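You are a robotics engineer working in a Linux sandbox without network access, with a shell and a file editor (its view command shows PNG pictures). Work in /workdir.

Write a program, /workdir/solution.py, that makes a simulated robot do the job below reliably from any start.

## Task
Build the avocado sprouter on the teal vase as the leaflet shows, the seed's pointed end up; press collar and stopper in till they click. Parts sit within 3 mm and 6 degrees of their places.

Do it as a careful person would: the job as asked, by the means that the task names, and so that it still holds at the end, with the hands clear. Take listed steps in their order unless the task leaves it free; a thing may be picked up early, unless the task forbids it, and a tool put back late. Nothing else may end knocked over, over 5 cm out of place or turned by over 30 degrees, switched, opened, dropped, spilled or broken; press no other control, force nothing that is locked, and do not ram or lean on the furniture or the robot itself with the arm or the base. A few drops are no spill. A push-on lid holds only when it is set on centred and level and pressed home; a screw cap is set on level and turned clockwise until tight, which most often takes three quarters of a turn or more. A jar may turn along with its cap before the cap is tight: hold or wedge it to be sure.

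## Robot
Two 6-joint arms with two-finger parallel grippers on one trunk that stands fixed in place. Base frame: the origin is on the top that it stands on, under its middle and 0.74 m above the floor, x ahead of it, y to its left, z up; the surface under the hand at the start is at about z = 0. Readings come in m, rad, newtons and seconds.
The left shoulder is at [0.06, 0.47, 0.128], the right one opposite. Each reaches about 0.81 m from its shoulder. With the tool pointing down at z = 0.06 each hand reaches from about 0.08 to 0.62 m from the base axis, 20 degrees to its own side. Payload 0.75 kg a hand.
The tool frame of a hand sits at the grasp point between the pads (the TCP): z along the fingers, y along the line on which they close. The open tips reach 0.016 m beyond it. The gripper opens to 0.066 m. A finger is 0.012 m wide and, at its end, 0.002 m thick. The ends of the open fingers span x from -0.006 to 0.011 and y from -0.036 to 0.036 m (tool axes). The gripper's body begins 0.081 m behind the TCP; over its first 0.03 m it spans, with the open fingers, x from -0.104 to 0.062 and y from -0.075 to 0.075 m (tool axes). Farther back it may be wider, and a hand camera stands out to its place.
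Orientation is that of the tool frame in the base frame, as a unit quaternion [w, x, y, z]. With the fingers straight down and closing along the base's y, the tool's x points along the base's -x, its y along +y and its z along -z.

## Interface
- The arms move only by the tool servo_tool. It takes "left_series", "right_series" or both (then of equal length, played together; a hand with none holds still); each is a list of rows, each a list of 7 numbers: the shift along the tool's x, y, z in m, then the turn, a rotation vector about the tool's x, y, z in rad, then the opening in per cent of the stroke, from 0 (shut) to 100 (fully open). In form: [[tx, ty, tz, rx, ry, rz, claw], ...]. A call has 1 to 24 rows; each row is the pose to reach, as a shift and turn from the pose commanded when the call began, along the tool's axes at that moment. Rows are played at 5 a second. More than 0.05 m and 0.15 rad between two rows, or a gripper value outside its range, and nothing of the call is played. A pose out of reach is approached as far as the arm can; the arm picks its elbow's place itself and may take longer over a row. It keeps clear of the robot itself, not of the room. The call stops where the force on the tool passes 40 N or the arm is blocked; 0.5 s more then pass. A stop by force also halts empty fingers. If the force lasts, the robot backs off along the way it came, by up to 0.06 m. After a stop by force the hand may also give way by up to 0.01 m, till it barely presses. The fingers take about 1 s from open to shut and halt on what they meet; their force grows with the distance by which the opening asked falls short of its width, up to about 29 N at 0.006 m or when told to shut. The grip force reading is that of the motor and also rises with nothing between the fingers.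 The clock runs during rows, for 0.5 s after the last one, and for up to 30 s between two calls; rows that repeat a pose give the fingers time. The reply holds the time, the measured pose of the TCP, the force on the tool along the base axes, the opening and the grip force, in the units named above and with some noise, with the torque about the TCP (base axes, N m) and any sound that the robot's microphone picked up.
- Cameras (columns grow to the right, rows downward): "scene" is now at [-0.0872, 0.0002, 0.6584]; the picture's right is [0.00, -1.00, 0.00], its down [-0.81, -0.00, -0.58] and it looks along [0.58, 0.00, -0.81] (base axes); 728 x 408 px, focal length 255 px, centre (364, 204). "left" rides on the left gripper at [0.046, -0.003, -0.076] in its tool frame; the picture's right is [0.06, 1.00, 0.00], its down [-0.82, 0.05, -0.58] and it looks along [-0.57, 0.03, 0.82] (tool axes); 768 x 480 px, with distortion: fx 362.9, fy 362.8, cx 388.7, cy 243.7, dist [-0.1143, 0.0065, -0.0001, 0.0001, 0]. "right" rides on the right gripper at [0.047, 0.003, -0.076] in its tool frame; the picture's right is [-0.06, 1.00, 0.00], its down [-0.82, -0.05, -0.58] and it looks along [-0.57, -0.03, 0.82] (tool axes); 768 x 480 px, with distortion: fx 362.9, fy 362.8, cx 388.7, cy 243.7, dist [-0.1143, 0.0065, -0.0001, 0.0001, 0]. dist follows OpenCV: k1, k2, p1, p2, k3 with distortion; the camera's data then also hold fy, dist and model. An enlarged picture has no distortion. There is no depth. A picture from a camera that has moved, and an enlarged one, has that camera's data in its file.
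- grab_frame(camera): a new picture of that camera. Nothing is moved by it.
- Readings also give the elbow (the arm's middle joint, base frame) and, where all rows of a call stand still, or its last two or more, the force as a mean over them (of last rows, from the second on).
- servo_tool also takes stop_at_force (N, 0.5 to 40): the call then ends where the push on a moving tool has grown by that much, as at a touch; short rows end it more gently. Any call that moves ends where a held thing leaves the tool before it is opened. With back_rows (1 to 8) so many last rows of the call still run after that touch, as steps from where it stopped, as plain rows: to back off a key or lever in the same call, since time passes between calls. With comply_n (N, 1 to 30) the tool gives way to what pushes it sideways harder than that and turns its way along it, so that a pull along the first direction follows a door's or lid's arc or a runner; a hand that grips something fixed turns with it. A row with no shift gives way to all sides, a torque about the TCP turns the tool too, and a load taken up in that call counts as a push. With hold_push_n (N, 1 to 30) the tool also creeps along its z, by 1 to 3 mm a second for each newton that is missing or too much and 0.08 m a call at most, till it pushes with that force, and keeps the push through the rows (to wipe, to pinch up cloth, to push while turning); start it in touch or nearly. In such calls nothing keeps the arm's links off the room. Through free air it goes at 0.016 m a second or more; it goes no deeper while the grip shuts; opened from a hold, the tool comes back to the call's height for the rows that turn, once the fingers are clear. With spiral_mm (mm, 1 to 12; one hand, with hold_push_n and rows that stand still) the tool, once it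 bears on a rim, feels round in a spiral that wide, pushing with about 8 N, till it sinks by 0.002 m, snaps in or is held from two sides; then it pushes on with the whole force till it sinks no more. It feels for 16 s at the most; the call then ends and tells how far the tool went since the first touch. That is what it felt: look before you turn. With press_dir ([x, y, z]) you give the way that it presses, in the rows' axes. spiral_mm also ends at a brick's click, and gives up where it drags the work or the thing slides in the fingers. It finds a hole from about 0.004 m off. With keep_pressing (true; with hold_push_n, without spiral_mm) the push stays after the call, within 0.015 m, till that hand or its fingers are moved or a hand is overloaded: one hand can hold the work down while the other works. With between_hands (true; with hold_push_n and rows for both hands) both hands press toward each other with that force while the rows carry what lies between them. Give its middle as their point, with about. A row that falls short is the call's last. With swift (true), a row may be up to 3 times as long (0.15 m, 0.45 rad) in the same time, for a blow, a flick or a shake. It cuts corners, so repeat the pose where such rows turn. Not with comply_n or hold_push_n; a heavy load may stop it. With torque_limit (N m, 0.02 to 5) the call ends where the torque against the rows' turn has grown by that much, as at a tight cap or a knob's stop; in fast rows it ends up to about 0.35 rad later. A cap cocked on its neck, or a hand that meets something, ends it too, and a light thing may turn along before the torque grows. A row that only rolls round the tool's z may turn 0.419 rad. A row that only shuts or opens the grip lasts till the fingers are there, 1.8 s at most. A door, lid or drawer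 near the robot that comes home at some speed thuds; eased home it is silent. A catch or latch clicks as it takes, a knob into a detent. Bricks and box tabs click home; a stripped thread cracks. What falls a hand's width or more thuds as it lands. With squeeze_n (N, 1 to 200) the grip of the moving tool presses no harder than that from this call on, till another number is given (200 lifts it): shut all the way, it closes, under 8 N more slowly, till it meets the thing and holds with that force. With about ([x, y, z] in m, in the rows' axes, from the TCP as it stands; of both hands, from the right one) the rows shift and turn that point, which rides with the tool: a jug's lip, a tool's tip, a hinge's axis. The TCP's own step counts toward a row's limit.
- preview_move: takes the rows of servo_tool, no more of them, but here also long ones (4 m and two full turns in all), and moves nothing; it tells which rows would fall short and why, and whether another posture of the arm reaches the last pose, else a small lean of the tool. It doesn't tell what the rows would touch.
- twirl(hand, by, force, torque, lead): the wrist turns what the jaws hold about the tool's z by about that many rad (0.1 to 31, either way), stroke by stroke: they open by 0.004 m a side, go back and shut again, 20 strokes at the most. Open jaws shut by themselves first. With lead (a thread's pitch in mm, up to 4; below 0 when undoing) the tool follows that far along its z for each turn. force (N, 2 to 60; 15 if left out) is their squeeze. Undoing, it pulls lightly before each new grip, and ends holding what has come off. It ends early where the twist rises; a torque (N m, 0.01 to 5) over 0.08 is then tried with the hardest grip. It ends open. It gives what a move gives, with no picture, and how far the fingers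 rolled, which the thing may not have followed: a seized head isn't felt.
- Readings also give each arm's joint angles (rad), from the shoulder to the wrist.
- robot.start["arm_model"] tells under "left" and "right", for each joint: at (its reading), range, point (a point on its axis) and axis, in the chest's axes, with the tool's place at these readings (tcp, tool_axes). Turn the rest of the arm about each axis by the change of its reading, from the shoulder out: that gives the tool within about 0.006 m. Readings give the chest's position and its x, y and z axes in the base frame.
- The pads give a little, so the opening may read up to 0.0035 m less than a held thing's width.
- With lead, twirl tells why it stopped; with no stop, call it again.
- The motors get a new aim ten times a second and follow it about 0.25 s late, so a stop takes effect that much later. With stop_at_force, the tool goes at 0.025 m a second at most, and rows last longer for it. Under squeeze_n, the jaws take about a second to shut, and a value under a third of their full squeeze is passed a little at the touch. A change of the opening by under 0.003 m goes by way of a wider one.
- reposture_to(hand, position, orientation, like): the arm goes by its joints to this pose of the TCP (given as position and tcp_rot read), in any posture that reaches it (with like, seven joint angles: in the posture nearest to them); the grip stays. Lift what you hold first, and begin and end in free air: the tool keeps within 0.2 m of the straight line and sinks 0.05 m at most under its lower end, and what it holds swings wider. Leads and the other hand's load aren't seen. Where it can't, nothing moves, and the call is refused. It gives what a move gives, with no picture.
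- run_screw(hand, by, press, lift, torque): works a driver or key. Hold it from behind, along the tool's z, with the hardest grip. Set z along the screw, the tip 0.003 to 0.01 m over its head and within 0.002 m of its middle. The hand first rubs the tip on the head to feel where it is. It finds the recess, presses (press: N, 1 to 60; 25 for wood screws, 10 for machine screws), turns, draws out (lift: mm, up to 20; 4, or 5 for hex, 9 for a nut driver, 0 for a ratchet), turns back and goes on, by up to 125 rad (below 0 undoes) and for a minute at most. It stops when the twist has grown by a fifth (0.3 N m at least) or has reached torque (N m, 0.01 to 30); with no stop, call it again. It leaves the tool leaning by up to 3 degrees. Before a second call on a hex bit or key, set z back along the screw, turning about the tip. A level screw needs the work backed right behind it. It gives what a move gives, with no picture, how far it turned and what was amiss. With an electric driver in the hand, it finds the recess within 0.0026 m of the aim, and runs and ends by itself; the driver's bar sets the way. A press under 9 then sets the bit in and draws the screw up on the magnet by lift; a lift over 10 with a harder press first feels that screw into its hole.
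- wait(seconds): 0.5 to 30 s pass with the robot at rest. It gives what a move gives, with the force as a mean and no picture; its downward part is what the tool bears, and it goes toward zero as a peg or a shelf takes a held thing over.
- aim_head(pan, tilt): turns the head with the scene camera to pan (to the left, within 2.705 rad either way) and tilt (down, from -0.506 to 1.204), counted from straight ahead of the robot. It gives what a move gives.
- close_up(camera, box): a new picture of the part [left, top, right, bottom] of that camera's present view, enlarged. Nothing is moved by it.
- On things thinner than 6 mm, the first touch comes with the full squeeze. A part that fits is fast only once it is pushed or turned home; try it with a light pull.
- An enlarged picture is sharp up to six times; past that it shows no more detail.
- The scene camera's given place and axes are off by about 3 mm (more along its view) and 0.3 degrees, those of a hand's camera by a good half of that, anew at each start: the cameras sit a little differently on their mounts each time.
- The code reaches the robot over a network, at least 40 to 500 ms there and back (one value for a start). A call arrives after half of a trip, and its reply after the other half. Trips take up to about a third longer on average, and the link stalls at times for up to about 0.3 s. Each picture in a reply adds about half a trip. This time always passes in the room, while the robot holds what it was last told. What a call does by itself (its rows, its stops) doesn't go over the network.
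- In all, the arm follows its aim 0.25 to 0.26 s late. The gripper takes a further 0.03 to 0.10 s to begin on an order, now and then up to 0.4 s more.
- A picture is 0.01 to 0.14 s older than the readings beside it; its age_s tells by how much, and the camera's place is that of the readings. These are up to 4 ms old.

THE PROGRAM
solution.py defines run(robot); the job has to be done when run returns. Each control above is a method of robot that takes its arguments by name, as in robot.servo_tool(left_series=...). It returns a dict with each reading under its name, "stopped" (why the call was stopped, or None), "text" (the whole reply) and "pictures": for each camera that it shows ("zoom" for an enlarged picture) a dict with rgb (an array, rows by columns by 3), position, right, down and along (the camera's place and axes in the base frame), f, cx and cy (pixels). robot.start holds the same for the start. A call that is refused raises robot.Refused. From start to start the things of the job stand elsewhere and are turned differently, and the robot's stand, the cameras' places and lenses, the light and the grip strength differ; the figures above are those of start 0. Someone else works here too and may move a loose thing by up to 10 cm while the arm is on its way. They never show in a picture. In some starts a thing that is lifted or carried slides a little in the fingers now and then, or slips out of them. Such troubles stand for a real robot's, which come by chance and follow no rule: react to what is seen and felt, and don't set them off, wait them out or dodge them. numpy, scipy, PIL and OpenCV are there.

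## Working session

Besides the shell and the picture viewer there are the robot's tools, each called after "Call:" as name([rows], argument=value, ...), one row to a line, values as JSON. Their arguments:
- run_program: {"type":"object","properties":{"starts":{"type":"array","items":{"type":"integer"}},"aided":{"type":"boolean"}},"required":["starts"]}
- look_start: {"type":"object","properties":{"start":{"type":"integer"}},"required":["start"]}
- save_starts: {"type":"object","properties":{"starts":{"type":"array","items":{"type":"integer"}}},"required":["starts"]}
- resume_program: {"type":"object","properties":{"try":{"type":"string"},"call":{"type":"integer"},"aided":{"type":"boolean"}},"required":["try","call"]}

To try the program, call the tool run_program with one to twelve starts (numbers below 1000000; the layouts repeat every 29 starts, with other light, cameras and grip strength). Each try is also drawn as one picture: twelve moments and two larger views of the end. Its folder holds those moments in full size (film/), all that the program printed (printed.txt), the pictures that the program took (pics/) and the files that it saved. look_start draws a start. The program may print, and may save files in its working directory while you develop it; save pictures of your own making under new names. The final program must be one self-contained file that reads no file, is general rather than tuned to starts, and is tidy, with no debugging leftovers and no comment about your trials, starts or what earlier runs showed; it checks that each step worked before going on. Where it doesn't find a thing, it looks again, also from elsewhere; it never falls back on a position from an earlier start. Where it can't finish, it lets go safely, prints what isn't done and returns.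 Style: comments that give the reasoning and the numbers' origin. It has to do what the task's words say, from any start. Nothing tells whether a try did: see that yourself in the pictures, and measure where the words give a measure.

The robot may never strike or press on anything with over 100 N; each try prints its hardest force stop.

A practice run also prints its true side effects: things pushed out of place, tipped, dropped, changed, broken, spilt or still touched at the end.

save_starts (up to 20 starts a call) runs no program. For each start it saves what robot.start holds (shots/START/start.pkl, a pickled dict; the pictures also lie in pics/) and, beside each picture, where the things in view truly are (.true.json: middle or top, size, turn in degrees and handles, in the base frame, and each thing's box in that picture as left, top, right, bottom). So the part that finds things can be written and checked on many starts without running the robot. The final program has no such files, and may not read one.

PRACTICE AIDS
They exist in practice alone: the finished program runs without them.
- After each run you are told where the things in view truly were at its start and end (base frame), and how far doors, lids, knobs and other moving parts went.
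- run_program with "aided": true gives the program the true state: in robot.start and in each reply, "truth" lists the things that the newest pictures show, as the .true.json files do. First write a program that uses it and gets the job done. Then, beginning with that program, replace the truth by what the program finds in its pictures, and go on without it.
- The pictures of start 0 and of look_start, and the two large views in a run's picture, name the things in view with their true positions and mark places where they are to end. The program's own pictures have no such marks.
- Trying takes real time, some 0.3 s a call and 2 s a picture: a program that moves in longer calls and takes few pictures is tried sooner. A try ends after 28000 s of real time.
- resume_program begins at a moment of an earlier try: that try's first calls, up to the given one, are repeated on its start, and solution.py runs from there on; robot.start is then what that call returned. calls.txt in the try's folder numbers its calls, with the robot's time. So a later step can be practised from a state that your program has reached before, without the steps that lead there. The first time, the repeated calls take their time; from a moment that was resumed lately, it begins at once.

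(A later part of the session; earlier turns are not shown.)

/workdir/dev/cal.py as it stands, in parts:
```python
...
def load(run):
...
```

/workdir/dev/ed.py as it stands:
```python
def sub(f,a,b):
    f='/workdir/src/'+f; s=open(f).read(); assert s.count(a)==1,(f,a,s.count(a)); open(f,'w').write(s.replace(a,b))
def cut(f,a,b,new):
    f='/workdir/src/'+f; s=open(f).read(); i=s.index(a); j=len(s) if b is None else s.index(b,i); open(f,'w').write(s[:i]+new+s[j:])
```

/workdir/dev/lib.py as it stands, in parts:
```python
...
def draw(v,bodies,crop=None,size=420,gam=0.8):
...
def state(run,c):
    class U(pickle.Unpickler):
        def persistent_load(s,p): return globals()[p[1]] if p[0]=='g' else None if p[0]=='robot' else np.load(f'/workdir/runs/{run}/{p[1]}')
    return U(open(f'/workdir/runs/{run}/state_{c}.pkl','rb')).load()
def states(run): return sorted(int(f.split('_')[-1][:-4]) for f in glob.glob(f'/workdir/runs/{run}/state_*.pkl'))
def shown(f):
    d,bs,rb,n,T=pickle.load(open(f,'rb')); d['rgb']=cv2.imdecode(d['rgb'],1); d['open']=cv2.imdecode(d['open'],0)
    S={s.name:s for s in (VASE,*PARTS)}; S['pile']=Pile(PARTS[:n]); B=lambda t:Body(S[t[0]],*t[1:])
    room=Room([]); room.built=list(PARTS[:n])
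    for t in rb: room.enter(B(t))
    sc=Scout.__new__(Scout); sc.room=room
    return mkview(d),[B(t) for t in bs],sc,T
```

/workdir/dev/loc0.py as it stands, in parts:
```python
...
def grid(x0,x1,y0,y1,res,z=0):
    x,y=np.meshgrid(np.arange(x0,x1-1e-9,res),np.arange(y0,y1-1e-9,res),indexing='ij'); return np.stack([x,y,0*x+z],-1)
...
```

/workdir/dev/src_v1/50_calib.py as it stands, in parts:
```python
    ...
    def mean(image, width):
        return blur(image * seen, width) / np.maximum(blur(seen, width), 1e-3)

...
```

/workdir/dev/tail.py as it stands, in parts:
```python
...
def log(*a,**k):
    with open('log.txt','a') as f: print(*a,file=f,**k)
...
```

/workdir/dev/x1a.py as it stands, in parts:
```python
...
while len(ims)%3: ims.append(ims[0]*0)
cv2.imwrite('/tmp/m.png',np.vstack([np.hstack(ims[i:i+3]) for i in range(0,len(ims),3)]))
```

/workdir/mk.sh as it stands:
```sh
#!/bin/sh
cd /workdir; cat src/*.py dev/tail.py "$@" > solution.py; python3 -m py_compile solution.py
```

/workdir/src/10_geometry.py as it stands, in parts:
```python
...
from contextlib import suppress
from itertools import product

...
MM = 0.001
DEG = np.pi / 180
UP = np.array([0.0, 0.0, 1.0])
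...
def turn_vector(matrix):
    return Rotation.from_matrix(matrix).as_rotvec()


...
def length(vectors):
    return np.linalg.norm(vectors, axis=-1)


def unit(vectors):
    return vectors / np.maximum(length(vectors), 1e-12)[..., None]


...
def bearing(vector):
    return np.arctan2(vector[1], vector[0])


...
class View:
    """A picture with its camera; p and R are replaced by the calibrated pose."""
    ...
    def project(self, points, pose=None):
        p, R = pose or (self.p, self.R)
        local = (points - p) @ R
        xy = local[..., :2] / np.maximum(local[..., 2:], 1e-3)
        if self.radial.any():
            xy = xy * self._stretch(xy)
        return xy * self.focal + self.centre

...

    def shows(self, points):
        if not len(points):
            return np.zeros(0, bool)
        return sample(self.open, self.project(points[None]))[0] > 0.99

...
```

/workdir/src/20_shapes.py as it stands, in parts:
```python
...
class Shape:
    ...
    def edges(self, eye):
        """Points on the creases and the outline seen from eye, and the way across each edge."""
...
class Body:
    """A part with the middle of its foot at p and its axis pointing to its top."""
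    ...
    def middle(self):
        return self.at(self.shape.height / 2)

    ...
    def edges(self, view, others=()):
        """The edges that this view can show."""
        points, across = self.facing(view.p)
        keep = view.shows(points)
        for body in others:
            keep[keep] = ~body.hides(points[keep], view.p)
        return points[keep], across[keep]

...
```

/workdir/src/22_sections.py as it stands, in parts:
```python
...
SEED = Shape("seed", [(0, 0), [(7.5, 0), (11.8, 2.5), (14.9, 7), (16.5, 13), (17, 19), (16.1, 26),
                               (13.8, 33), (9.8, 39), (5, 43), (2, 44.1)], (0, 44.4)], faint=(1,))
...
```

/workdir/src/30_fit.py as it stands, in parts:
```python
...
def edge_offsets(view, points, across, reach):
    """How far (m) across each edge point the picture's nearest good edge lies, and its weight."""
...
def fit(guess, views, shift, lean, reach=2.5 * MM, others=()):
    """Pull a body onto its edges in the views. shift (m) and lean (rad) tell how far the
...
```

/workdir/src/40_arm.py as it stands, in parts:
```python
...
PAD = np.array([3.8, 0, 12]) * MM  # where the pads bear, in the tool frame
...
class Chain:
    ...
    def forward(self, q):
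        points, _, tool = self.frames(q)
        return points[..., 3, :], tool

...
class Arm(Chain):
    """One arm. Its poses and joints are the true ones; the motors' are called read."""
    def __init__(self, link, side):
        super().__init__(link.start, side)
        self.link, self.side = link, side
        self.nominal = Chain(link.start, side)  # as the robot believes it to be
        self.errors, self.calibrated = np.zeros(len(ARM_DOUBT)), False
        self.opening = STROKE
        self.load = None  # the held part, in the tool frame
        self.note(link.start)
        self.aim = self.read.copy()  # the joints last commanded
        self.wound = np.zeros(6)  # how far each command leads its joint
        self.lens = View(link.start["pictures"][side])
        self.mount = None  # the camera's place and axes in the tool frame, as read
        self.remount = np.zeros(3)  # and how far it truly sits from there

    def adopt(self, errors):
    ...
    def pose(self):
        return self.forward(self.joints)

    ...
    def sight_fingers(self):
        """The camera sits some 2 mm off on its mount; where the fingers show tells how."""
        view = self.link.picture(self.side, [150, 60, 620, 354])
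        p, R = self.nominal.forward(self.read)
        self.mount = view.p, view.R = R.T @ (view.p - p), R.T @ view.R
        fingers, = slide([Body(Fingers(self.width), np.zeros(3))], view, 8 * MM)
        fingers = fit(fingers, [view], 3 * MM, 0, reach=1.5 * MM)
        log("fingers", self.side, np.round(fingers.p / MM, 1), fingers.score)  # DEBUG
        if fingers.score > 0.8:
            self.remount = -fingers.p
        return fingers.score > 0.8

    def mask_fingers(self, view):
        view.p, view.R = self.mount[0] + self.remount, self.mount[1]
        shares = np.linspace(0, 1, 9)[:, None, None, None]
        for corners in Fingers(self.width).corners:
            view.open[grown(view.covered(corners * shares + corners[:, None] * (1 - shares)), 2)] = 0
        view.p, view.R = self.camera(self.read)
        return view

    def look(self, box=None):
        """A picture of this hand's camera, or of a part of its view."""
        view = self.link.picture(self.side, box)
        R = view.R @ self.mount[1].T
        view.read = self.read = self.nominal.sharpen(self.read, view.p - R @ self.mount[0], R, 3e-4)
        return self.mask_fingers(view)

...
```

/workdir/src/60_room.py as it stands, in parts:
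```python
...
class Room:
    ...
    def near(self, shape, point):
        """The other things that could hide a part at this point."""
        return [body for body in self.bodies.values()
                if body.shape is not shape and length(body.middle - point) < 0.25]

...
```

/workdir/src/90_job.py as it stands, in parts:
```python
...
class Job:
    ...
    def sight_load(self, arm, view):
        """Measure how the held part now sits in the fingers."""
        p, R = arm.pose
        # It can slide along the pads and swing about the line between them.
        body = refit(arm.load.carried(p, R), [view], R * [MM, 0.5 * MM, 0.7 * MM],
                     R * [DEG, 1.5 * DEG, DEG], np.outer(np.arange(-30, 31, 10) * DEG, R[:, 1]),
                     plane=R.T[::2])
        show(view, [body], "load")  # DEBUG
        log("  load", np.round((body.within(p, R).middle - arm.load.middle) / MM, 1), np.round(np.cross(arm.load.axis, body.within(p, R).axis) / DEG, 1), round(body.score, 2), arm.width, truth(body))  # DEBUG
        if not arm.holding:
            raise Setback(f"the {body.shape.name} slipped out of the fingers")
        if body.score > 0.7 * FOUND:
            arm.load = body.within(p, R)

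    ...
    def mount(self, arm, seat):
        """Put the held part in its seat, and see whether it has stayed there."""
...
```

```bash
cd /workdir && cat > /tmp/m1.py <<'EOF'
exec(open('/workdir/dev/lib.py').read())
for run in sorted(glob.glob('runs/038*')):
    run=run[5:]; job=state(run,states(run)[0]); st=job.link.start
    for a in job.arms:
        b=Arm(job.link,a.side); v=View(st['pictures'][a.side]); p,R=b.nominal.forward(b.read)
        m=R.T@(v.p-p); M=R.T@v.R
        print(run,a.side,'start',m/MM,'used',a.mount[0]/MM,'dR',turn_vector(M@a.mount[1].T)/DEG,'true',(a.mount[0]+a.remount)/MM,'rem',(a.mount[0]+a.remount-m)/MM,'fitp',(p-st[a.side+'_position'])/MM)
print({k:v for k,v in st['pictures']['left'].items() if k!='rgb'}, st['left_tcp_rot'])
EOF
python3 /tmp/m1.py
```

```text
038_start58 left start [ 47.98  -2.11 -76.54] used [ 48.25  -1.72 -76.63] dR [-0.1   0.05  0.  ] true [ 47.01  -2.87 -77.59] rem [-0.97 -0.76 -1.05] fitp [ 0.03 -0.01  0.01]
038_start58 right start [ 46.34   2.5  -76.55] used [ 47.8    1.91 -76.69] dR [-0.1  0.1 -0.1] true [ 44.21   3.72 -73.29] rem [-2.14  1.22  3.26] fitp [0.   0.   0.01]
038_start59 left start [ 46.72  -4.52 -76.72] used [ 47.48  -4.38 -76.71] dR [ 0.08 -0.02 -0.02] true [ 48.05  -1.71 -76.4 ] rem [1.34 2.81 0.33] fitp [ 0.01 -0.01  0.01]
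038_start59 right start [ 45.93   3.15 -76.44] used [ 47.67   2.86 -76.29] dR [ 0.06  0.13 -0.17] true [ 46.71   3.67 -79.43] rem [ 0.78  0.52 -2.99] fitp [0. 0. 0.]
038_start60 left start [ 45.1   -1.77 -76.63] used [ 46.14  -1.01 -75.96] dR [-0.01 -0.01 -0.01] true [ 48.41  -2.08 -79.46] rem [ 3.31 -0.31 -2.84] fitp [-0.   -0.    0.01]
038_start60 right start [ 46.76   2.84 -76.46] used [ 46.34   1.78 -74.33] dR [-0.11 -0.29  0.  ] true [ 44.79   4.53 -75.14] rem [-1.97  1.69  1.32] fitp [-0.01  0.01  0.01]
038_start63 left start [ 47.69  -1.96 -76.53] used [ 48.36  -1.55 -76.86] dR [-0.06 -0.03  0.02] true [ 46.6   -4.12 -75.42] rem [-1.09 -2.15  1.12] fitp [-0.   -0.01 -0.  ]
038_start63 right start [ 46.86   2.54 -76.45] used [ 47.93   2.37 -76.24] dR [-0.11  0.12  0.02] true [ 45.67   2.43 -75.03] rem [-1.19 -0.11  1.41] fitp [0.01 0.01 0.  ]
038_start67 left start [ 45.76  -1.22 -76.78] used [ 46.5   -1.06 -76.25] dR [0.03 0.06 0.01] true [ 45.94  -2.25 -76.82] rem [ 0.18 -1.03 -0.04] fitp [-0.01  0.01 -0.  ]
038_start67 right start [ 46.83   2.99 -76.25] used [ 48.4    2.4  -76.95] dR [-0.07  0.25 -0.03] true [ 45.39   4.1  -75.97] rem [-1.44  1.11  0.29] fitp [-0.01 -0.01 -0.01]
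038_start77 left start [ 44.95  -1.76 -76.75] used [ 45.77  -0.7  -75.59] dR [ 0.09 -0.06 -0.  ] true [ 45.52  -2.09 -75.66] rem [ 0.57 -0.33  1.09] fitp [-0.01  0.01 -0.01]
038_start77 right start [ 47.07   3.   -76.68] used [ 47.59   2.75 -79.93] dR [-0.04  0.59  0.05] true [ 48.67   3.67 -74.1 ] rem [1.6  0.67 2.58] fitp [0.01 0.01 0.01]
{'position': array([0.24, 0.06, 0.34]), 'right': array([-0.06,  1.  ,  0.01]), 'down': array([0.82, 0.04, 0.57]), 'along': array([ 0.57,  0.04, -0.82]), 'f': 362.9, 'cx': 388.7, 'cy': 243.7, 'fy': 362.8, 'dist': array([-0.11,  0.01, -0.  ,  0.  ,  0.  ]), 'model': 'radial', 'age_s': 0.044} [-0.004, 0.003, 1.0, 0.008]
```

```bash
cd /workdir && cat > /tmp/e4.py <<'EOF'
exec(open('/workdir/dev/ed.py').read())
sub('40_arm.py','''        self.mount = None  # the camera's place and axes in the tool frame, as read
        self.remount = np.zeros(3)  # and how far it truly sits from there
''','''        p, R = self.nominal.forward(self.read)
        self.mount = R.T @ (self.lens.p - p), R.T @ self.lens.R  # the camera in the tool frame
        self.remount = np.zeros(3)  # how far it truly sits from there
''')
sub('40_arm.py','''        p, R = self.nominal.forward(self.read)
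        self.mount = view.p, view.R = R.T @ (view.p - p), R.T @ view.R
''','''        view.p, view.R = self.mount
''')
sub('40_arm.py','''        R = view.R @ self.mount[1].T
''','''        # The arm creeps on after a move, so its joints are read anew from the camera's pose.
        R = view.R @ self.mount[1].T
        log("     creep", np.round(R.T @ (view.p - R @ self.mount[0] - self.nominal.forward(self.read)[0]) / MM, 1))  # DEBUG
''')
EOF
python3 /tmp/e4.py && ./mk.sh; cd runs; grep -B12 "short by" 038_start59/log.txt | cut -c1-170; grep -B8 "short by" 038_start77/log.txt | cut -c1-170; sed -n '/\[123\] seed/,/\[179\]/p' 038_start58/log.txt | grep -v "route\|confirm\|refit\|nudge" | cut -c1-160
```

```text
  direct 2.46
[90] cradle right 2.46 pitch 25 [0.329 0.1   0.118]
  route right 0.1 0.025 10 3 1
  confirm vase zoom_on 0.79
  confirm cradle look_at 0.84
  confirm seed zoom_on 0.93
  confirm dome zoom_on 0.55
  confirm stopper zoom_on 0.81
learn right 0.92 20 moved [-0.1  0.  -0.2] [-0.01  0.04 -0.01] rms 0.16 0.31
    cradle [0.99, 0.31, 0.35, 0.27, 0.35, 0.99]
  standoff [ 0.6 -0.  -0. ] [ 0. -0.  1.] 0.99 | true [0.053, -0.306, 0.01] tilt 0 mine [  57.5 -305.8    9.4] 0.1
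    nudge [ 1.1 -0.8 -0.9] err [ 0.1  0.4 -0.1] want [ 0.   0.   5.4 -4.6 -4. ] got [ 2.  -0.2  6.4 -7.8 -5.7] F [-0.4  0.5  1.8]
[100] ["right hand out of reach, approached as far as the arm can: row 2 (row 2: the arm would meet the robot's body; short by 0.005 m and 0.0 rad)"]
    nudge [ 0.  -0.4 -3. ] err [0.  1.1 2.1] want [  0.    0.   11.9  -9.1 -18.1] got [-0.5  1.   1.5 -3.8 -6.5] F [-1.3  2.2 -0.2]
   lower [0.  1.5 3.6] tilt 0.9 push -3.0 1
    nudge [-0.  -0.7 -3. ] err [0.2 0.6 1.2] want [  0.    0.   11.8  -7.7 -16.7] got [  2.5   0.1  11.5 -15.6 -12.6] F [-0.9  2.2  6.5]
   lower [0.2 1.4 1.8] tilt 2.1 push 1.7 1
    nudge [-0.1 -0.7 -1.8] err [0.2 1.  1.7] want [ 0.   0.   6.9 -3.3 -9.3] got [ 0.6 -0.7  2.8 -5.5 -3.8] F [-2.   1.4  8.4]
   lower [0.2 1.7 1.7] tilt 2.5 push 3.6 1
    nudge [-0.1 -0.9 -1.7] err [0.6 0.9 1.6] want [ 0.   0.   6.4 -2.  -8. ] got [  0.5  -3.4   8.7 -10.4  -8.6] F [-1.5  3.   9.9]
   lower [0.7 1.7 1.6] tilt 3.0 push 5.1 1
[966] ["right hand out of reach, approached as far as the arm can: row 7 (row 7: the arm would meet the robot's body; short by 0.004 m and 0.0 rad)"]
[123] seed right 1.32 pitch 24 [0.332 0.072 0.123]
learn right 0.86 18 moved [-0.1  0.2 -0.2] [ 0.03  0.01 -0.  ] rms 0.23 0.54
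    seed [0.96, 0.66, 0.63, 0.45, 0.96]
  standoff [0.3 0.2 0.1] [ 0.03 -0.01  1.  ] 0.96 | true [0.149, -0.231, 0.022] tilt 0 mine [ 149.2 -233.    22.4] 1.9
  arrive [ 0.2 -0.   1.6]
  width 0.0307
  load [-0.8 -1.   3.3] [-0.2  9.6  0.1] 0.98 0.0307 | true [0.15, -0.232, 0.041] tilt 0 mine [ 152.7 -235.2   38.8] 11.5
  direct 6.05
  load [-0.1  0.   0.1] [ 0.  -0.4 -0. ] 0.95 0.0307 | true [0.135, 0.082, 0.045] tilt 12 mine [138.8  81.9  43.3] 0.5
   lower [-0.8 -2.3  2.1] tilt 0.5 push -0.7 1
   lower [ 0.  -2.8 -1.5] tilt 2.1 push 0.6 1
  direct 0.62
[149] seed left 0.62 pitch 11 [0.332 0.072 0.123]
learn left 0.89 26 moved [-0.2  0.3 -0.2] [ 0.   -0.    0.02] rms 0.3 0.58
    seed [0.91, 0.36, 0.41, 0.31, 0.89]
  standoff [1.6 1.1 1.5] [ 0.01 -0.01  1.  ] 0.91 | true [0.14, 0.081, 0.022] tilt 0 mine [141.2  78.4  22.3] 1.0
  arrive [0.  0.6 0.8]
  width 0.0305
  load [-1.4  1.2  2.9] [ 0.   2.6 -0. ] 0.9 0.0305 | true [0.139, 0.082, 0.04] tilt 0 mine [141.   77.4  37.4] 3.9
  direct 0.28
  load [-0.1 -0.   0.5] [-0.5  2.7  0.1] 0.9 0.0305 | true [0.334, 0.067, 0.174] tilt 3 mine [336.7  61.5 171.9] 2.8
  seat cradle [332.3  71.2   0. ] 0.82 [-0.1 -0.1 -0.1] 0.73 | true [0.331, 0.074, 0.126] tilt 0 mine [332.   70.9 126.2] 0.1
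  load [ 0.1  0.  -0.1] [ 0.1  0.5 -0. ] 0.96 0.0305 | true [0.328, 0.076, 0.167] tilt 6 mine [330.8  70.4 164.4] 1.0
  seat cradle [332.5  71.2   0.1] 0.8 [-0.2 -0.   0. ] 0.68 | true [0.331, 0.074, 0.126] tilt 0 mine [332.2  70.9 126.3] 0.1
  peck seed 0.0006 0.0011
   lower [-1.6 -0.1 16.4] tilt 1.0 push -3.0 1
   lower [ 0.5  0.7 14.1] tilt 0.8 push 0.2 1
   lower [-0.1 -0.1 10.2] tilt 0.6 push -0.2 1
   lower [-0.4  0.3  7.2] tilt 0.6 push -0.3 1
   lower [-0.5  0.5  5. ] tilt 0.5 push 0.0 1
   lower [-0.4  0.3  0.2] tilt 0.3 push -0.6 1
   lower [-0.3  0.2  3.1] tilt 0.2 push -0.5 1
   lower [-0.   0.   1.2] tilt 0.2 push -0.8 1
   lower [ 0.1 -0.1  0.7] tilt 0.2 push 0.7 1
  seat cradle [332.7  71.    0.1] 0.8 [-0.2 -0.1 -0.1] 0.8 | true [0.331, 0.074, 0.126] tilt 0 mine [332.2  70.7 126.2] 0.0
  set [-1.2 -0.7  0.6] [-0.1  0.1] 0.96 | true [0.33, 0.073, 0.145] tilt 0 mine [331.1  70.  145.5] 0.1
  direct 4.32
[179] dome right 1.68 pitch 2 [ 0.12 -0.06  0.  ]
```

```bash
cd /workdir && cat > /tmp/s1.py <<'EOF'
exec(open('/workdir/dev/lib.py').read())
ims=[]
for run in ['038_start58','038_start63','038_start59']:
    prev=None
    for f in sorted(glob.glob(f'runs/{run}/dbg_*.pkl')):
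        v,bs,sc,T=shown(f)
        if bs[0].shape is not SEED: continue
        if 'standoff' in f: prev=bs[0]
        if 'load' in f and prev is not None:
            b=bs[0]; g=Body(SEED,b.middle-UP*SEED.height/2); g=fit(g,[v],3*MM,0.01*DEG)
            print(f,b.score,g.score,g.middle/MM,T['avocado seed']['centre'],T['avocado seed']['size'])
            ims+=[draw(v,[x],(b.middle,.03),460) for x in (g,)]; prev=None
ims+=[0*ims[0]]*(-len(ims)%3)
cv2.imwrite('/tmp/m.jpg',np.vstack([np.hstack(ims[i:i+3]) for i in range(0,len(ims),3)]))
EOF
python3 /tmp/s1.py
```

```text
runs/038_start58/dbg_137_load.pkl 0.9800979495048523 0.724971354007721 [ 150.47 -234.45   40.85] [0.15, -0.232, 0.041] [0.033, 0.033, 0.044]
runs/038_start58/dbg_161_load.pkl 0.9038822650909424 0.6708353161811829 [140.64  78.44  38.78] [0.139, 0.082, 0.04] [0.033, 0.033, 0.044]
runs/038_start63/dbg_152_load.pkl 0.9767880439758301 0.6536954045295715 [ 324.72 -342.17   40.71] [0.323, -0.341, 0.041] [0.033, 0.033, 0.044]
runs/038_start63/dbg_178_load.pkl 0.8899126052856445 0.7813549041748047 [378.47  -3.94  33.9 ] [0.375, -0.001, 0.035] [0.033, 0.033, 0.044]
runs/038_start59/dbg_171_load.pkl 0.98984295129776 0.6953726410865784 [349.8  -13.94  30.42] [0.347, -0.014, 0.031] [0.033, 0.033, 0.044]
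```

View /tmp/m.jpg

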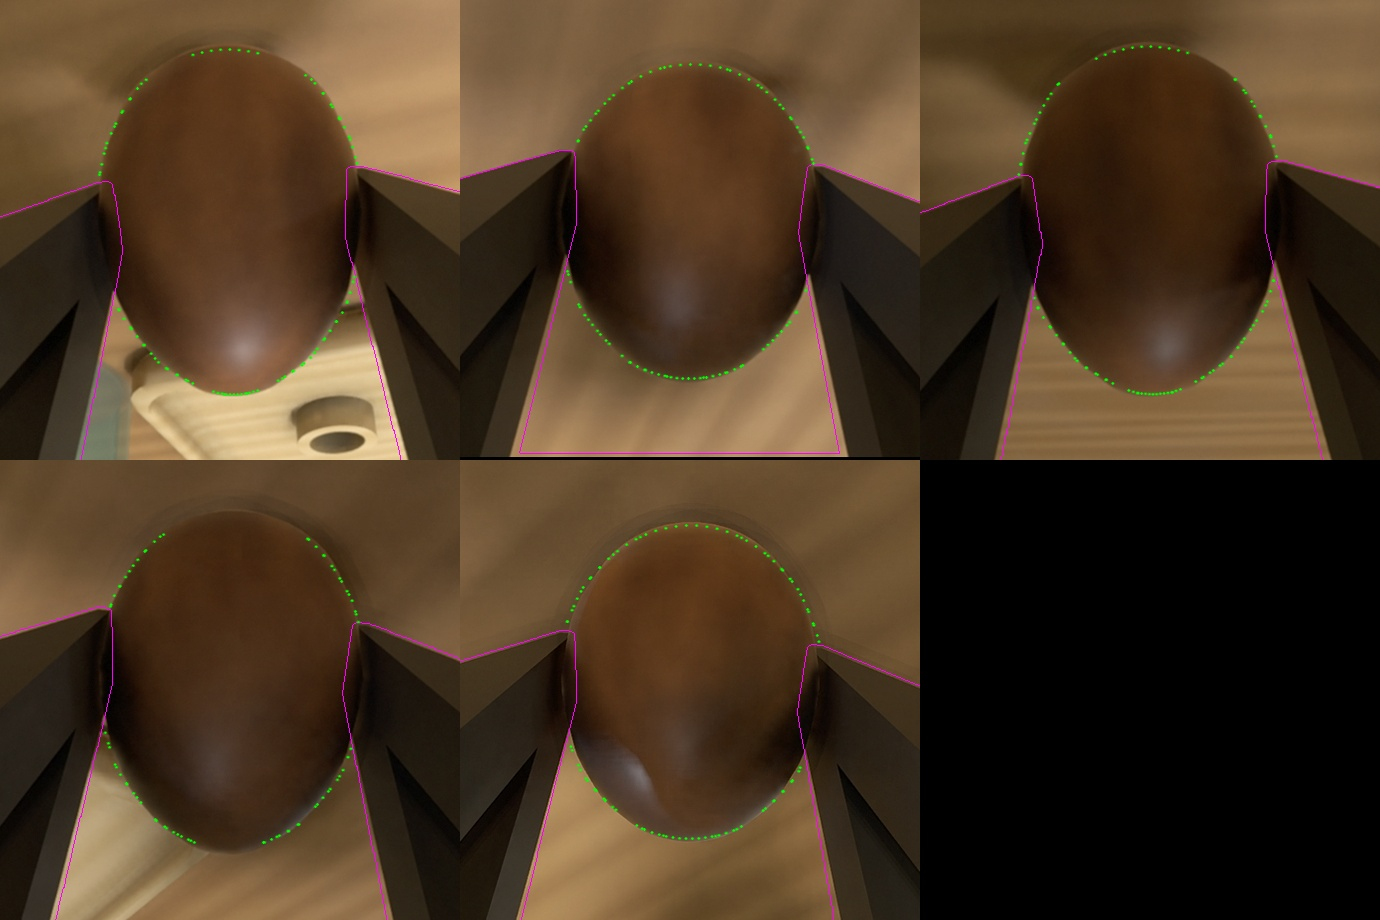

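```bash
cd /workdir && cat > dev/seedfit.py <<'EOF'
exec(open('/workdir/dev/lib.py').read())
import matplotlib; matplotlib.use('Agg'); import matplotlib.pyplot as plt
D=[]
for run in sorted(glob.glob('runs/038*')):
    for f in sorted(glob.glob(f'{run}/dbg_*.pkl')):
        if not any(k in f for k in ('standoff','load','_set')): continue
        d,bs,*_,T=pickle.load(open(f,'rb'))
        if bs[0][0]!='seed' or 'avocado seed' not in T or T['avocado seed']['tilt']>1: continue
        v,bs,sc,T=shown(f); z=T['avocado seed']['centre'][2]
        g=fit(Body(SEED,bs[0].middle-UP*SEED.height/2),[v],3*MM,0.01*DEG)
        P,N=g.edges(v,sc.room.near(SEED,g.p)); m,w=edge_offsets(v,P,N,.6*MM); k=(w>.8)&(abs(m)<1.2*MM)
        D.append((N[k],((P+m[:,None]*N-g.p)*N).sum(1)[k]/MM,(z-.022-g.p[2])/MM,f,g.score))
D=[d for i,d in enumerate(D) if '77' not in d[3] or i%4==0]
print(len(D))
K=np.arange(-90,91,10.); n=len(D); A=[];b=[]
for i,(N,h,dz,f,s) in enumerate(D):
    th=np.arcsin(N[:,2])/DEG; a=np.zeros((len(h),len(K)+3*n)); a[:,:len(K)]=np.maximum(1-abs(th[:,None]-K)/10,0); a[:,len(K)+3*i:len(K)+3*i+3]=N
    A.append(a/.3); b.append((h-22*N[:,2])/.3); a=np.zeros((1,len(K)+3*n)); a[0,len(K)+3*i+2]=1/.5; A.append(a); b.append([dz/.5])
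a=np.zeros((len(K)-3,len(K)+3*n)); a[:,:len(K)]=np.diff(np.eye(len(K)),3,axis=0)*10; A.append(a); b.append(np.zeros(len(a)))
A=np.concatenate(A); b=np.concatenate(b); w=np.ones(len(b))
for _ in range(6): x=np.linalg.lstsq(A*w[:,None],b*w,rcond=None)[0]; w=1/np.sqrt(1+((A@x-b)/.7)**2)
print('h',x[:len(K)]); print('z res',np.array([x[len(K)+3*i+2]-d[2] for i,d in enumerate(D)]))
fig,ax=plt.subplots(1,2,figsize=(13,6))
for i,(N,h,dz,f,s) in enumerate(D): ax[0].plot(np.arcsin(N[:,2])/DEG,h-22*N[:,2]-N@x[len(K)+3*i:len(K)+3*i+3],'.',ms=1)
t=np.linspace(-90,90,91)*DEG; S=SEED.section/MM-[0,22]; ax[0].plot(t/DEG,(S@[np.cos(t),np.sin(t)]).max(0),'k'); ax[0].grid()
h=x[:len(K)]; hp=np.gradient(h,K*DEG); t=K*DEG; r,z=h*np.cos(t)-hp*np.sin(t),h*np.sin(t)+hp*np.cos(t)+22
ax[1].plot(r,z,'o-'); ax[1].plot(*(SEED.section/MM).T,'k'); ax[1].axis('equal'); ax[1].grid(); plt.savefig('/tmp/m.png',dpi=80)
print([(round(float(a),1),round(float(c),1)) for a,c in zip(r,z)])
EOF
python3 dev/seedfit.py
```

```text
Traceback (most recent call last):
  File "/workdir/dev/seedfit.py", line 2, in <module>
    import matplotlib; matplotlib.use('Agg'); import matplotlib.pyplot as plt
    ^^^^^^^^^^^^^^^^^
ModuleNotFoundError: No module named 'matplotlib'
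```

View /tmp/m.png

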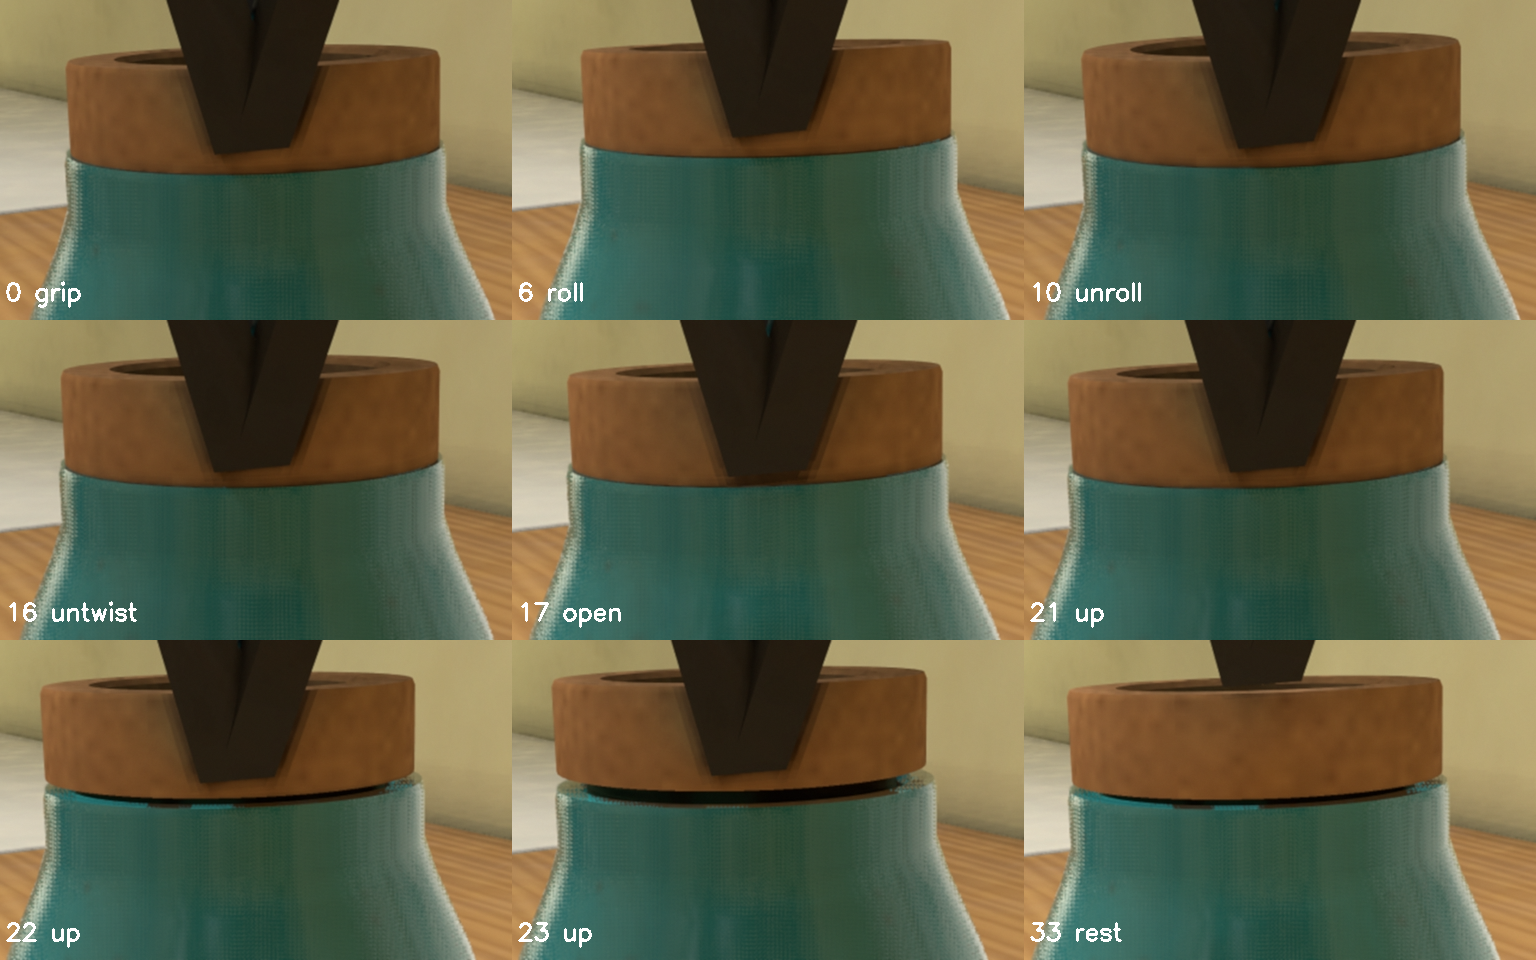

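```bash
cd /workdir && python3 - <<'EOF'
s=open('dev/seedfit.py').read()
s=s.replace("import matplotlib; matplotlib.use('Agg'); import matplotlib.pyplot as plt\n","")
s=s[:s.index('fig,ax')]+'''im=np.full((600,1300,3),255,np.uint8)
def dot(x,y,c,r=1):
    for a,b in zip(x,y): cv2.circle(im,(int(a),int(b)),r,c,-1)
for i,(N,h,dz,f,s) in enumerate(D): dot(450+np.arcsin(N[:,2])/DEG*5,600-65*(h-22*N[:,2]-N@x[len(K)+3*i:len(K)+3*i+3]-15),(255,0,0) if 'load' in f else (0,160,0),0)
t=np.linspace(-90,90,91)*DEG; S=SEED.section/MM-[0,22]; dot(450+t/DEG*5,600-65*((S@[np.cos(t),np.sin(t)]).max(0)-15),(0,0,255))
h=x[:len(K)]; hp=np.gradient(h,K*DEG); t=K*DEG; r,z=h*np.cos(t)-hp*np.sin(t),h*np.sin(t)+hp*np.cos(t)+22
dot(1000+12*r,570-12*z,(255,0,0),3); cv2.polylines(im,[np.int32([1000,570]+SEED.section/MM*[12,-12])],False,(0,0,255)); cv2.imwrite('/tmp/m.png',im)
print([(round(float(a),1),round(float(c),1)) for a,c in zip(r,z)])
'''
open('dev/seedfit.py','w').write(s)
EOF
python3 dev/seedfit.py
```

```text
19
h [25.08 24.73 24.22 23.55 22.71 21.72 20.57 19.26 17.76 16.9  16.53 16.48 17.3  18.31 19.54 20.86 22.21 23.59 24.99]
z res [ 0.25 -0.9  -0.03 -1.68 -0.07  0.71 -1.05 -0.67  0.73  0.06  0.03 -1.15  0.64 -1.49 -0.69  0.55 -1.23  0.05  0.57]
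[(-2.0, -3.1), (1.9, -2.8), (5.1, -1.9), (8.0, -0.5), (10.6, 1.2), (12.7, 3.3), (14.3, 5.6), (15.3, 7.9), (16.3, 12.3), (16.9, 18.5), (16.5, 23.7), (14.7, 29.7), (12.4, 35.2), (9.9, 38.7), (6.9, 41.7), (3.8, 43.9), (0.3, 45.5), (-3.7, 46.6), (-8.0, 47.0)]
```

View /tmp/m.png

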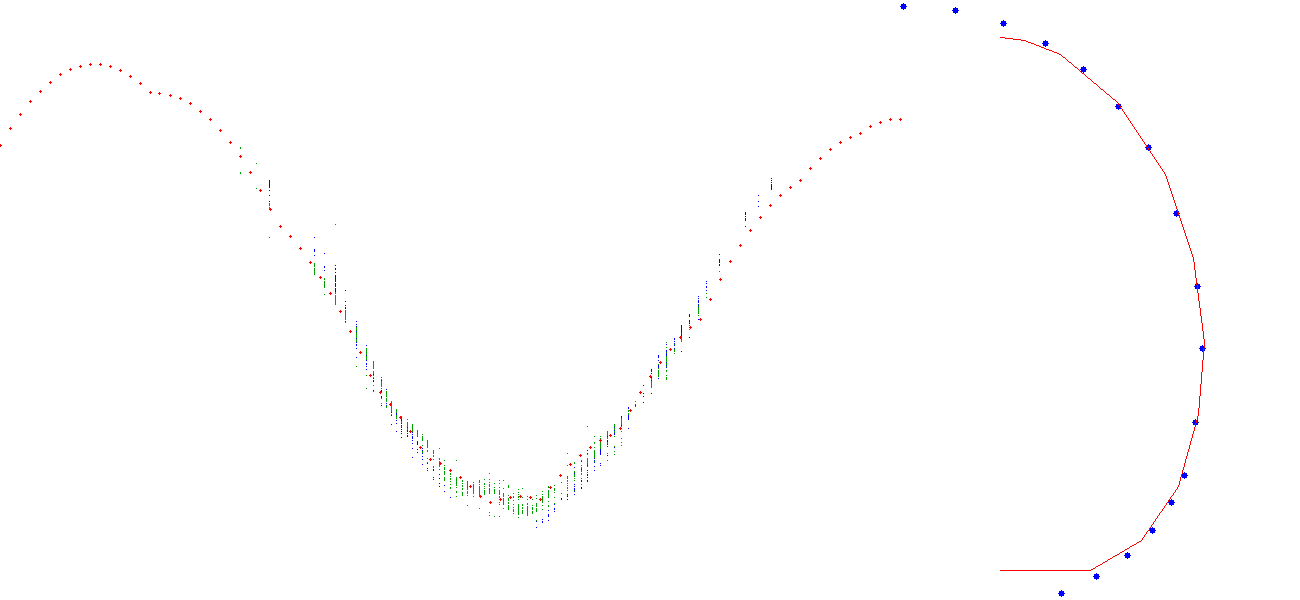

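```bash
cd /workdir && python3 - <<'EOF'
s=open('dev/seedfit.py').read()
s=s.replace("f,g.score))","f,T['avocado seed']['yaw']*DEG))")
s+='''
for i,(N,h,dz,f,yaw) in enumerate(D):
    th=np.arcsin(N[:,2])/DEG; res=h-22*N[:,2]-N@x[len(K)+3*i:len(K)+3*i+3]-np.interp(th,K,x[:len(K)])
    v,bs,_,_=shown(f); e=v.p-bs[0].middle
    print(f[9:-4],'az',int((bearing(e)-yaw)/DEG%180),'el',int(np.arcsin(unit(e)[2])/DEG),'d',int(length(e)/MM),'f',v.focal,np.array([res[(th>a)&(th<=b)].mean() if ((th>a)&(th<=b)).any() else 9 for a,b in ((-90,-20),(-20,-5),(-5,15),(15,35),(35,90))]),round(x[len(K)+3*i+2]-dz,1))
'''
open('dev/seedfit.py','w').write(s)
EOF
python3 dev/seedfit.py | tail -19
```

```text
start58/dbg_130_standoff az 136 el 48 d 132 f [875.5 875.5] [ 0.   -0.   -0.04  0.04 -0.01] 0.3
start58/dbg_137_load az 134 el 40 d 96 f [698.2 698.2] [ 0.11 -0.09 -0.21 -0.06  0.03] -0.9
start58/dbg_155_standoff az 21 el 59 d 134 f [949.8 949.8] [ 0.03 -0.01 -0.04  0.04  9.  ] -0.0
start58/dbg_161_load az 18 el 52 d 101 f [769.9 769.9] [ 0.22 -0.07  9.   -0.13  0.05] -1.7
start58/dbg_177_set az 19 el 52 d 137 f [717. 717.] [-0.08  0.    0.07 -0.   -0.04] -0.1
start59/dbg_162_standoff az 31 el 61 d 133 f [929.3 929.3] [ 9.   -0.    0.03 -0.03  9.  ] 0.7
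start59/dbg_171_load az 32 el 54 d 100 f [766.1 766.1] [ 0.23 -0.05 -0.27 -0.09  0.06] -1.1
start59/dbg_195_set az 30 el 54 d 135 f [720.3 720.3] [-0.09  0.03  0.01  0.01 -0.08] -0.7
start60/dbg_155_standoff az 57 el 54 d 131 f [906.3 906.3] [-0.05  0.04 -0.03  0.05 -0.05] 0.7
start60/dbg_189_set az 58 el 51 d 139 f [728.5 728.5] [-0.08  0.01  0.06  0.03 -0.05] 0.1
start63/dbg_146_standoff az 45 el 46 d 133 f [887.6 887.6] [-0.04  0.03 -0.02  0.04 -0.02] 0.0
start63/dbg_152_load az 45 el 38 d 99 f [709.8 709.8] [ 0.09 -0.18 -0.29 -0.12  0.04] -1.2
start63/dbg_171_standoff az 140 el 52 d 132 f [911.7 911.7] [ 0.01 -0.01 -0.03  0.05 -0.03] 0.6
start63/dbg_178_load az 137 el 44 d 102 f [736.9 736.9] [ 0.16 -0.02  9.   -0.05  0.01] -1.5
start63/dbg_204_set az 138 el 41 d 139 f [702. 702.] [-0.13  0.07  0.    0.05 -0.05] -0.7
start67/dbg_194_standoff az 40 el 59 d 133 f [938.3 938.3] [ 0.01  0.01 -0.02 -0.    9.  ] 0.5
start67/dbg_206_load az 42 el 55 d 98 f [750.5 750.5] [ 0.26 -0.06 -0.25 -0.11  0.07] -1.2
start67/dbg_226_set az 43 el 53 d 137 f [716.3 716.3] [ 0.02  0.02  0.07  0.   -0.09] 0.0
start77/dbg_879_standoff az 109 el 53 d 130 f [903.2 903.2] [-0.01 -0.01  0.01  0.01 -0.01] 0.6
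```

```bash
cd /workdir && ls runs/038_start63/state_* | sort -V | tr '\n' ' '; sed 's/COLLAR/SEED/g' dev/y1.py > dev/y2.py; c=$(ls runs/038_start63/state_* | sort -V | sed 's/.*state_//;s/.pkl//' | awk '$1<140' | tail -1); echo "038_start63 $c" > dev/resume.txt; cat dev/resume.txt; ./mk.sh dev/y2.py
```

```text
runs/038_start63/state_41.pkl runs/038_start63/state_61.pkl runs/038_start63/state_75.pkl runs/038_start63/state_89.pkl runs/038_start63/state_124.pkl runs/038_start63/state_137.pkl runs/038_start63/state_161.pkl runs/038_start63/state_183.pkl runs/038_start63/state_194.pkl runs/038_start63/state_204.pkl runs/038_start63/state_230.pkl runs/038_start63/state_240.pkl runs/038_start63/state_262.pkl runs/038_start63/state_271.pkl runs/038_start63/state_289.pkl 038_start63 137
```

Call:
resume_program(try="038_start63", call=137, aided=true)

```text
start 63: the program ran to its end; ended at 271 s after 17 calls; force stops 0; side effects: sp seed is still touched; picture: runs/040_start63/film.png
truly, at the start (base frame, m): sprouting vase middle [0.273, 0.091, 0.056], turned -99.0 degrees; seed cradle middle [0.418, -0.031, 0.011], turned 35.0 degrees; avocado seed middle [0.324, -0.34, 0.022], turned 133.0 degrees; glass dome middle [0.193, -0.059, 0.042], turned 44.0 degrees; cork collar middle [0.356, -0.118, 0.016], turned -90.0 degrees; vent stopper middle [0.266, -0.129, 0.017], turned -37.0 degrees; sprouter parts tray middle [0.322, -0.17, 0.007], turned -90.0 degrees; sprouter leaflet middle [0.597, 0.022, 0.133], turned -84.0 degrees
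truly, at the end (base frame, m): sprouting vase middle [0.273, 0.091, 0.056], turned -99.0 degrees; seed cradle middle [0.273, 0.091, 0.126], turned 51.0 degrees; avocado seed middle [0.322, -0.341, 0.042], turned 132.0 degrees; glass dome middle [0.193, -0.059, 0.042], turned 44.0 degrees; cork collar middle [0.273, 0.091, 0.115], turned -60.0 degrees; vent stopper middle [0.265, -0.13, 0.017], turned -38.0 degrees; sprouter parts tray middle [0.321, -0.172, 0.007], turned -90.0 degrees
[141] standoff tcp [ 306.7 -339.7   72.1] in tool [ 4.3 -1.9 52.8] 0.96 | true [0.324, -0.34, 0.022] tilt 0 mine [ 324.4 -340.8   22.2] 1.2 w 0.0631 F [ 0.4 -0.1  3.7] fing [ 0.4 -0.  -0.9] 0.94
[143] near tcp [ 313.  -341.7   56.4] in tool [ 3.6  1.5 36. ] 0.98 | true [0.324, -0.34, 0.022] tilt 0 mine [ 324.7 -340.4   22.1] 1.2 w 0.0631 F [0.5 0.6 2.6] fing [ 0.4  0.  -0.9] 0.92
[145] arrive tcp [ 321.4 -341.9   32.7] in tool [ 1.4  1.4 11.1] 0.98 | true [0.324, -0.34, 0.022] tilt 0 mine [ 324.6 -340.5   22. ] 1.1 w 0.0631 F [-0.4  1.   3.4] fing [ 0.4  0.  -0.9] 0.95
[148] settled tcp [ 323.6 -340.9   33.6] in tool [ 3.8  0.3 10.9] 0.98 | true [0.324, -0.34, 0.022] tilt 0 mine [ 324.8 -340.6   22.1] 1.1 w 0.0631 F [2.  1.4 0.9] fing [ 0.4  0.  -0.9] 0.91
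[149] [ 322.3 -340.9   32.8]
[150] closed tcp [ 323.3 -340.9   33.5] in tool [ 1.9 -0.4 13.7] 0.94 | true [0.324, -0.34, 0.022] tilt 0 mine [ 327.3 -341.2   20.2] 7.8 w 0.0305 F [0.9 1.3 0.8] fing [ 0.8  0.1 -1.7] 0.72
[152] lift tcp [ 320.4 -342.4   39.5] in tool [ 1.8 -0.4 14. ] 0.95 | true [0.321, -0.342, 0.028] tilt 1 mine [ 324.5 -342.8   26. ] 8.9 w 0.0305 F [ 1.3 -0.3 -6.8] fing [ 0.8  0.1 -2. ] 0.8
[154] lift tcp [ 321.1 -341.9   53.2] in tool [ 1.5 -0.4 14.3] 0.98 | true [0.322, -0.341, 0.042] tilt 0 mine [ 325.7 -342.3   39.5] 8.3 w 0.0305 F [ 1.   0.4 -5.3] fing [ 0.8  0.1 -1.9] 0.81
```

```bash
cd /workdir && cat > /tmp/s2.py <<'EOF'
exec(open('/workdir/dev/lib.py').read())
v0,b0,_,_=shown('runs/040_start63/dbg_148_settled.pkl'); v1,b1,_,_=shown('runs/040_start63/dbg_150_closed.pkl'); b=b0[0]
cv2.imwrite('/tmp/m.jpg',np.hstack([draw(v,[b],(b.middle,.028),680,.6) for v in (v0,v1)]))
for v in (v0,v1):
    P,N=b.edges(v); m,w=edge_offsets(v,P,N,.8*MM); u=v.project(P)-v.project(b.middle); a=np.arctan2(u[:,0],-u[:,1])/DEG
    print(np.array([np.median(m[k])/MM if (k:=(abs((a-c+180)%360-180)<10)&(w>.7)).any() else 9 for c in range(-180,180,20)]))
EOF
python3 /tmp/s2.py
```

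```text
[-0.02  0.01  0.05 -0.06  0.01 -0.09  0.07  0.16 -0.02 -0.04 -0.03  0.01  0.09  0.09 -0.04 -0.05 -0.    0.06]
[-0.07  0.2   0.13 -0.1   9.    9.    0.06  0.21  0.16 -0.   -0.3  -0.7  -1.08  9.    9.   -1.2  -0.89 -0.37]
```

View /tmp/m.jpg

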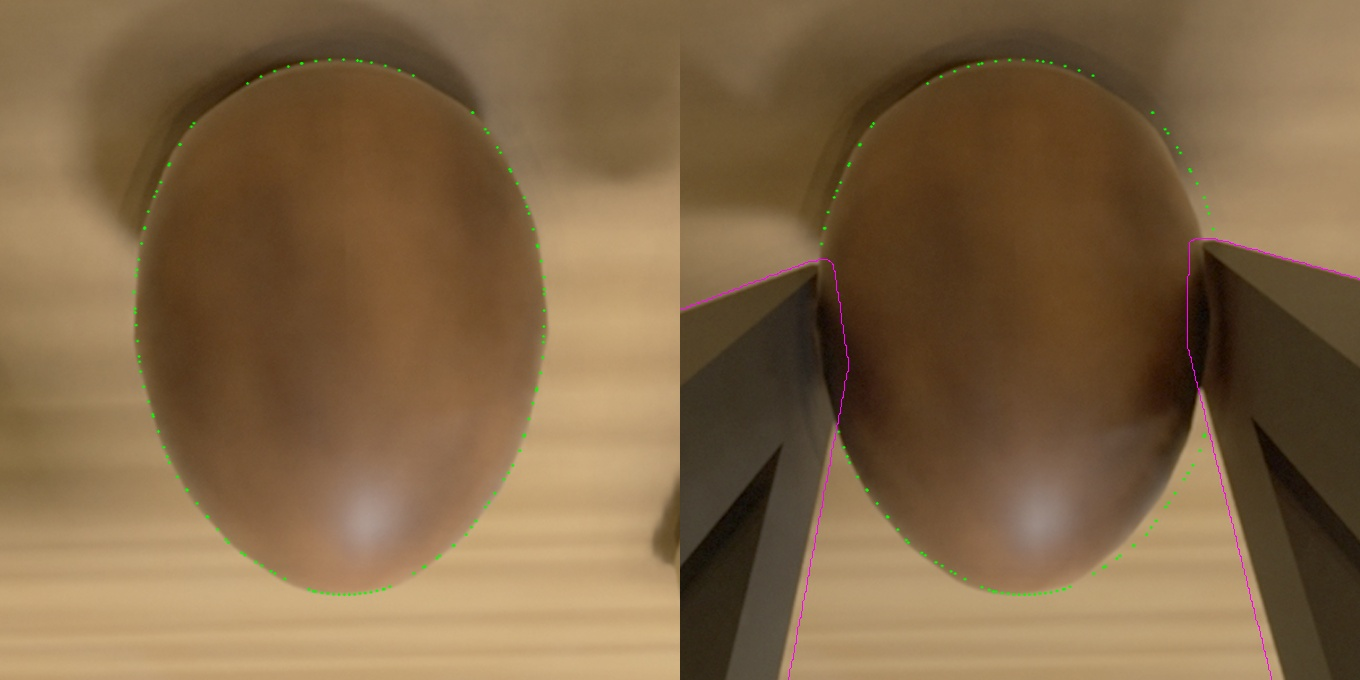

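```bash
cd /workdir && cat > /tmp/e5.py <<'EOF'
exec(open('/workdir/dev/ed.py').read())
sub('10_geometry.py','''    def shows(self''','''    def narrowed(self, point, share):
        """The same picture, for a thing at this point that has only this share of its width."""
        view = copy(self)
        view.focal = self.focal * [share, 1]
        view.centre = self.centre + self.project(point) - view.project(point)
        return view

    def shows(self''')
sub('10_geometry.py','from itertools','from copy import copy\nfrom itertools')
sub('90_job.py','''        p, R = arm.pose
        # It can slide''','''        p, R = arm.pose
        if arm.load.shape is SEED:
            # The pads, left and right in the picture, flatten its 34 mm by 1.3 mm.
            view = view.narrowed(p + R @ PAD, 0.962)
        # It can slide''')
EOF
python3 /tmp/e5.py; cat > /tmp/s3.py <<'EOF'
exec(open('/workdir/dev/lib.py').read())
for f in ['58/dbg_137','58/dbg_161','59/dbg_171','63/dbg_152','63/dbg_178','67/dbg_206']:
    v,bs,sc,T=shown(f'runs/038_start{f}_load.pkl'); o=[]
    for k in (.95,.956,.962,.968,.974):
        w=v.narrowed(bs[0].middle,k); g=fit(Body(SEED,bs[0].middle-UP*SEED.height/2),[w],3*MM,0.01*DEG); g=fit(g,[w],3*MM,5*DEG,MM)
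        o.append(f"{g.score:.2f} dz{(g.middle[2]-T['avocado seed']['centre'][2])/MM:5.1f} t{g.axis@unit((v.p-g.p)*[1,1,0])/DEG:5.1f}")
    print(f,' | '.join(o))
EOF
python3 /tmp/s3.py
```

```text
58/dbg_137 0.93 dz  1.0 t  0.3 | 0.95 dz  0.7 t -0.7 | 0.96 dz  0.4 t -1.5 | 0.96 dz  0.4 t -0.7 | 0.93 dz  0.2 t -1.2
58/dbg_161 0.89 dz  0.4 t  0.1 | 0.93 dz -0.1 t -0.9 | 0.95 dz -0.4 t -1.3 | 0.95 dz -0.7 t -1.5 | 0.93 dz -1.1 t -2.0
59/dbg_171 0.96 dz  0.6 t -0.8 | 0.96 dz  0.2 t -1.5 | 0.96 dz  0.0 t -1.8 | 0.96 dz -0.1 t -1.7 | 0.99 dz -0.8 t -3.2
63/dbg_152 0.98 dz  0.7 t  0.1 | 0.97 dz  0.4 t -0.7 | 0.97 dz  0.1 t -1.6 | 0.99 dz -0.1 t -2.4 | 0.96 dz -0.3 t -1.9
63/dbg_178 0.94 dz  0.7 t -0.5 | 0.95 dz  0.4 t -0.8 | 0.94 dz  0.1 t -1.2 | 0.94 dz -0.1 t -1.5 | 0.96 dz -0.4 t -1.7
67/dbg_206 0.95 dz  0.2 t -1.5 | 0.95 dz -0.2 t -2.1 | 0.95 dz -0.6 t -2.7 | 0.96 dz -1.0 t -3.8 | 0.93 dz -0.7 t -2.0
```

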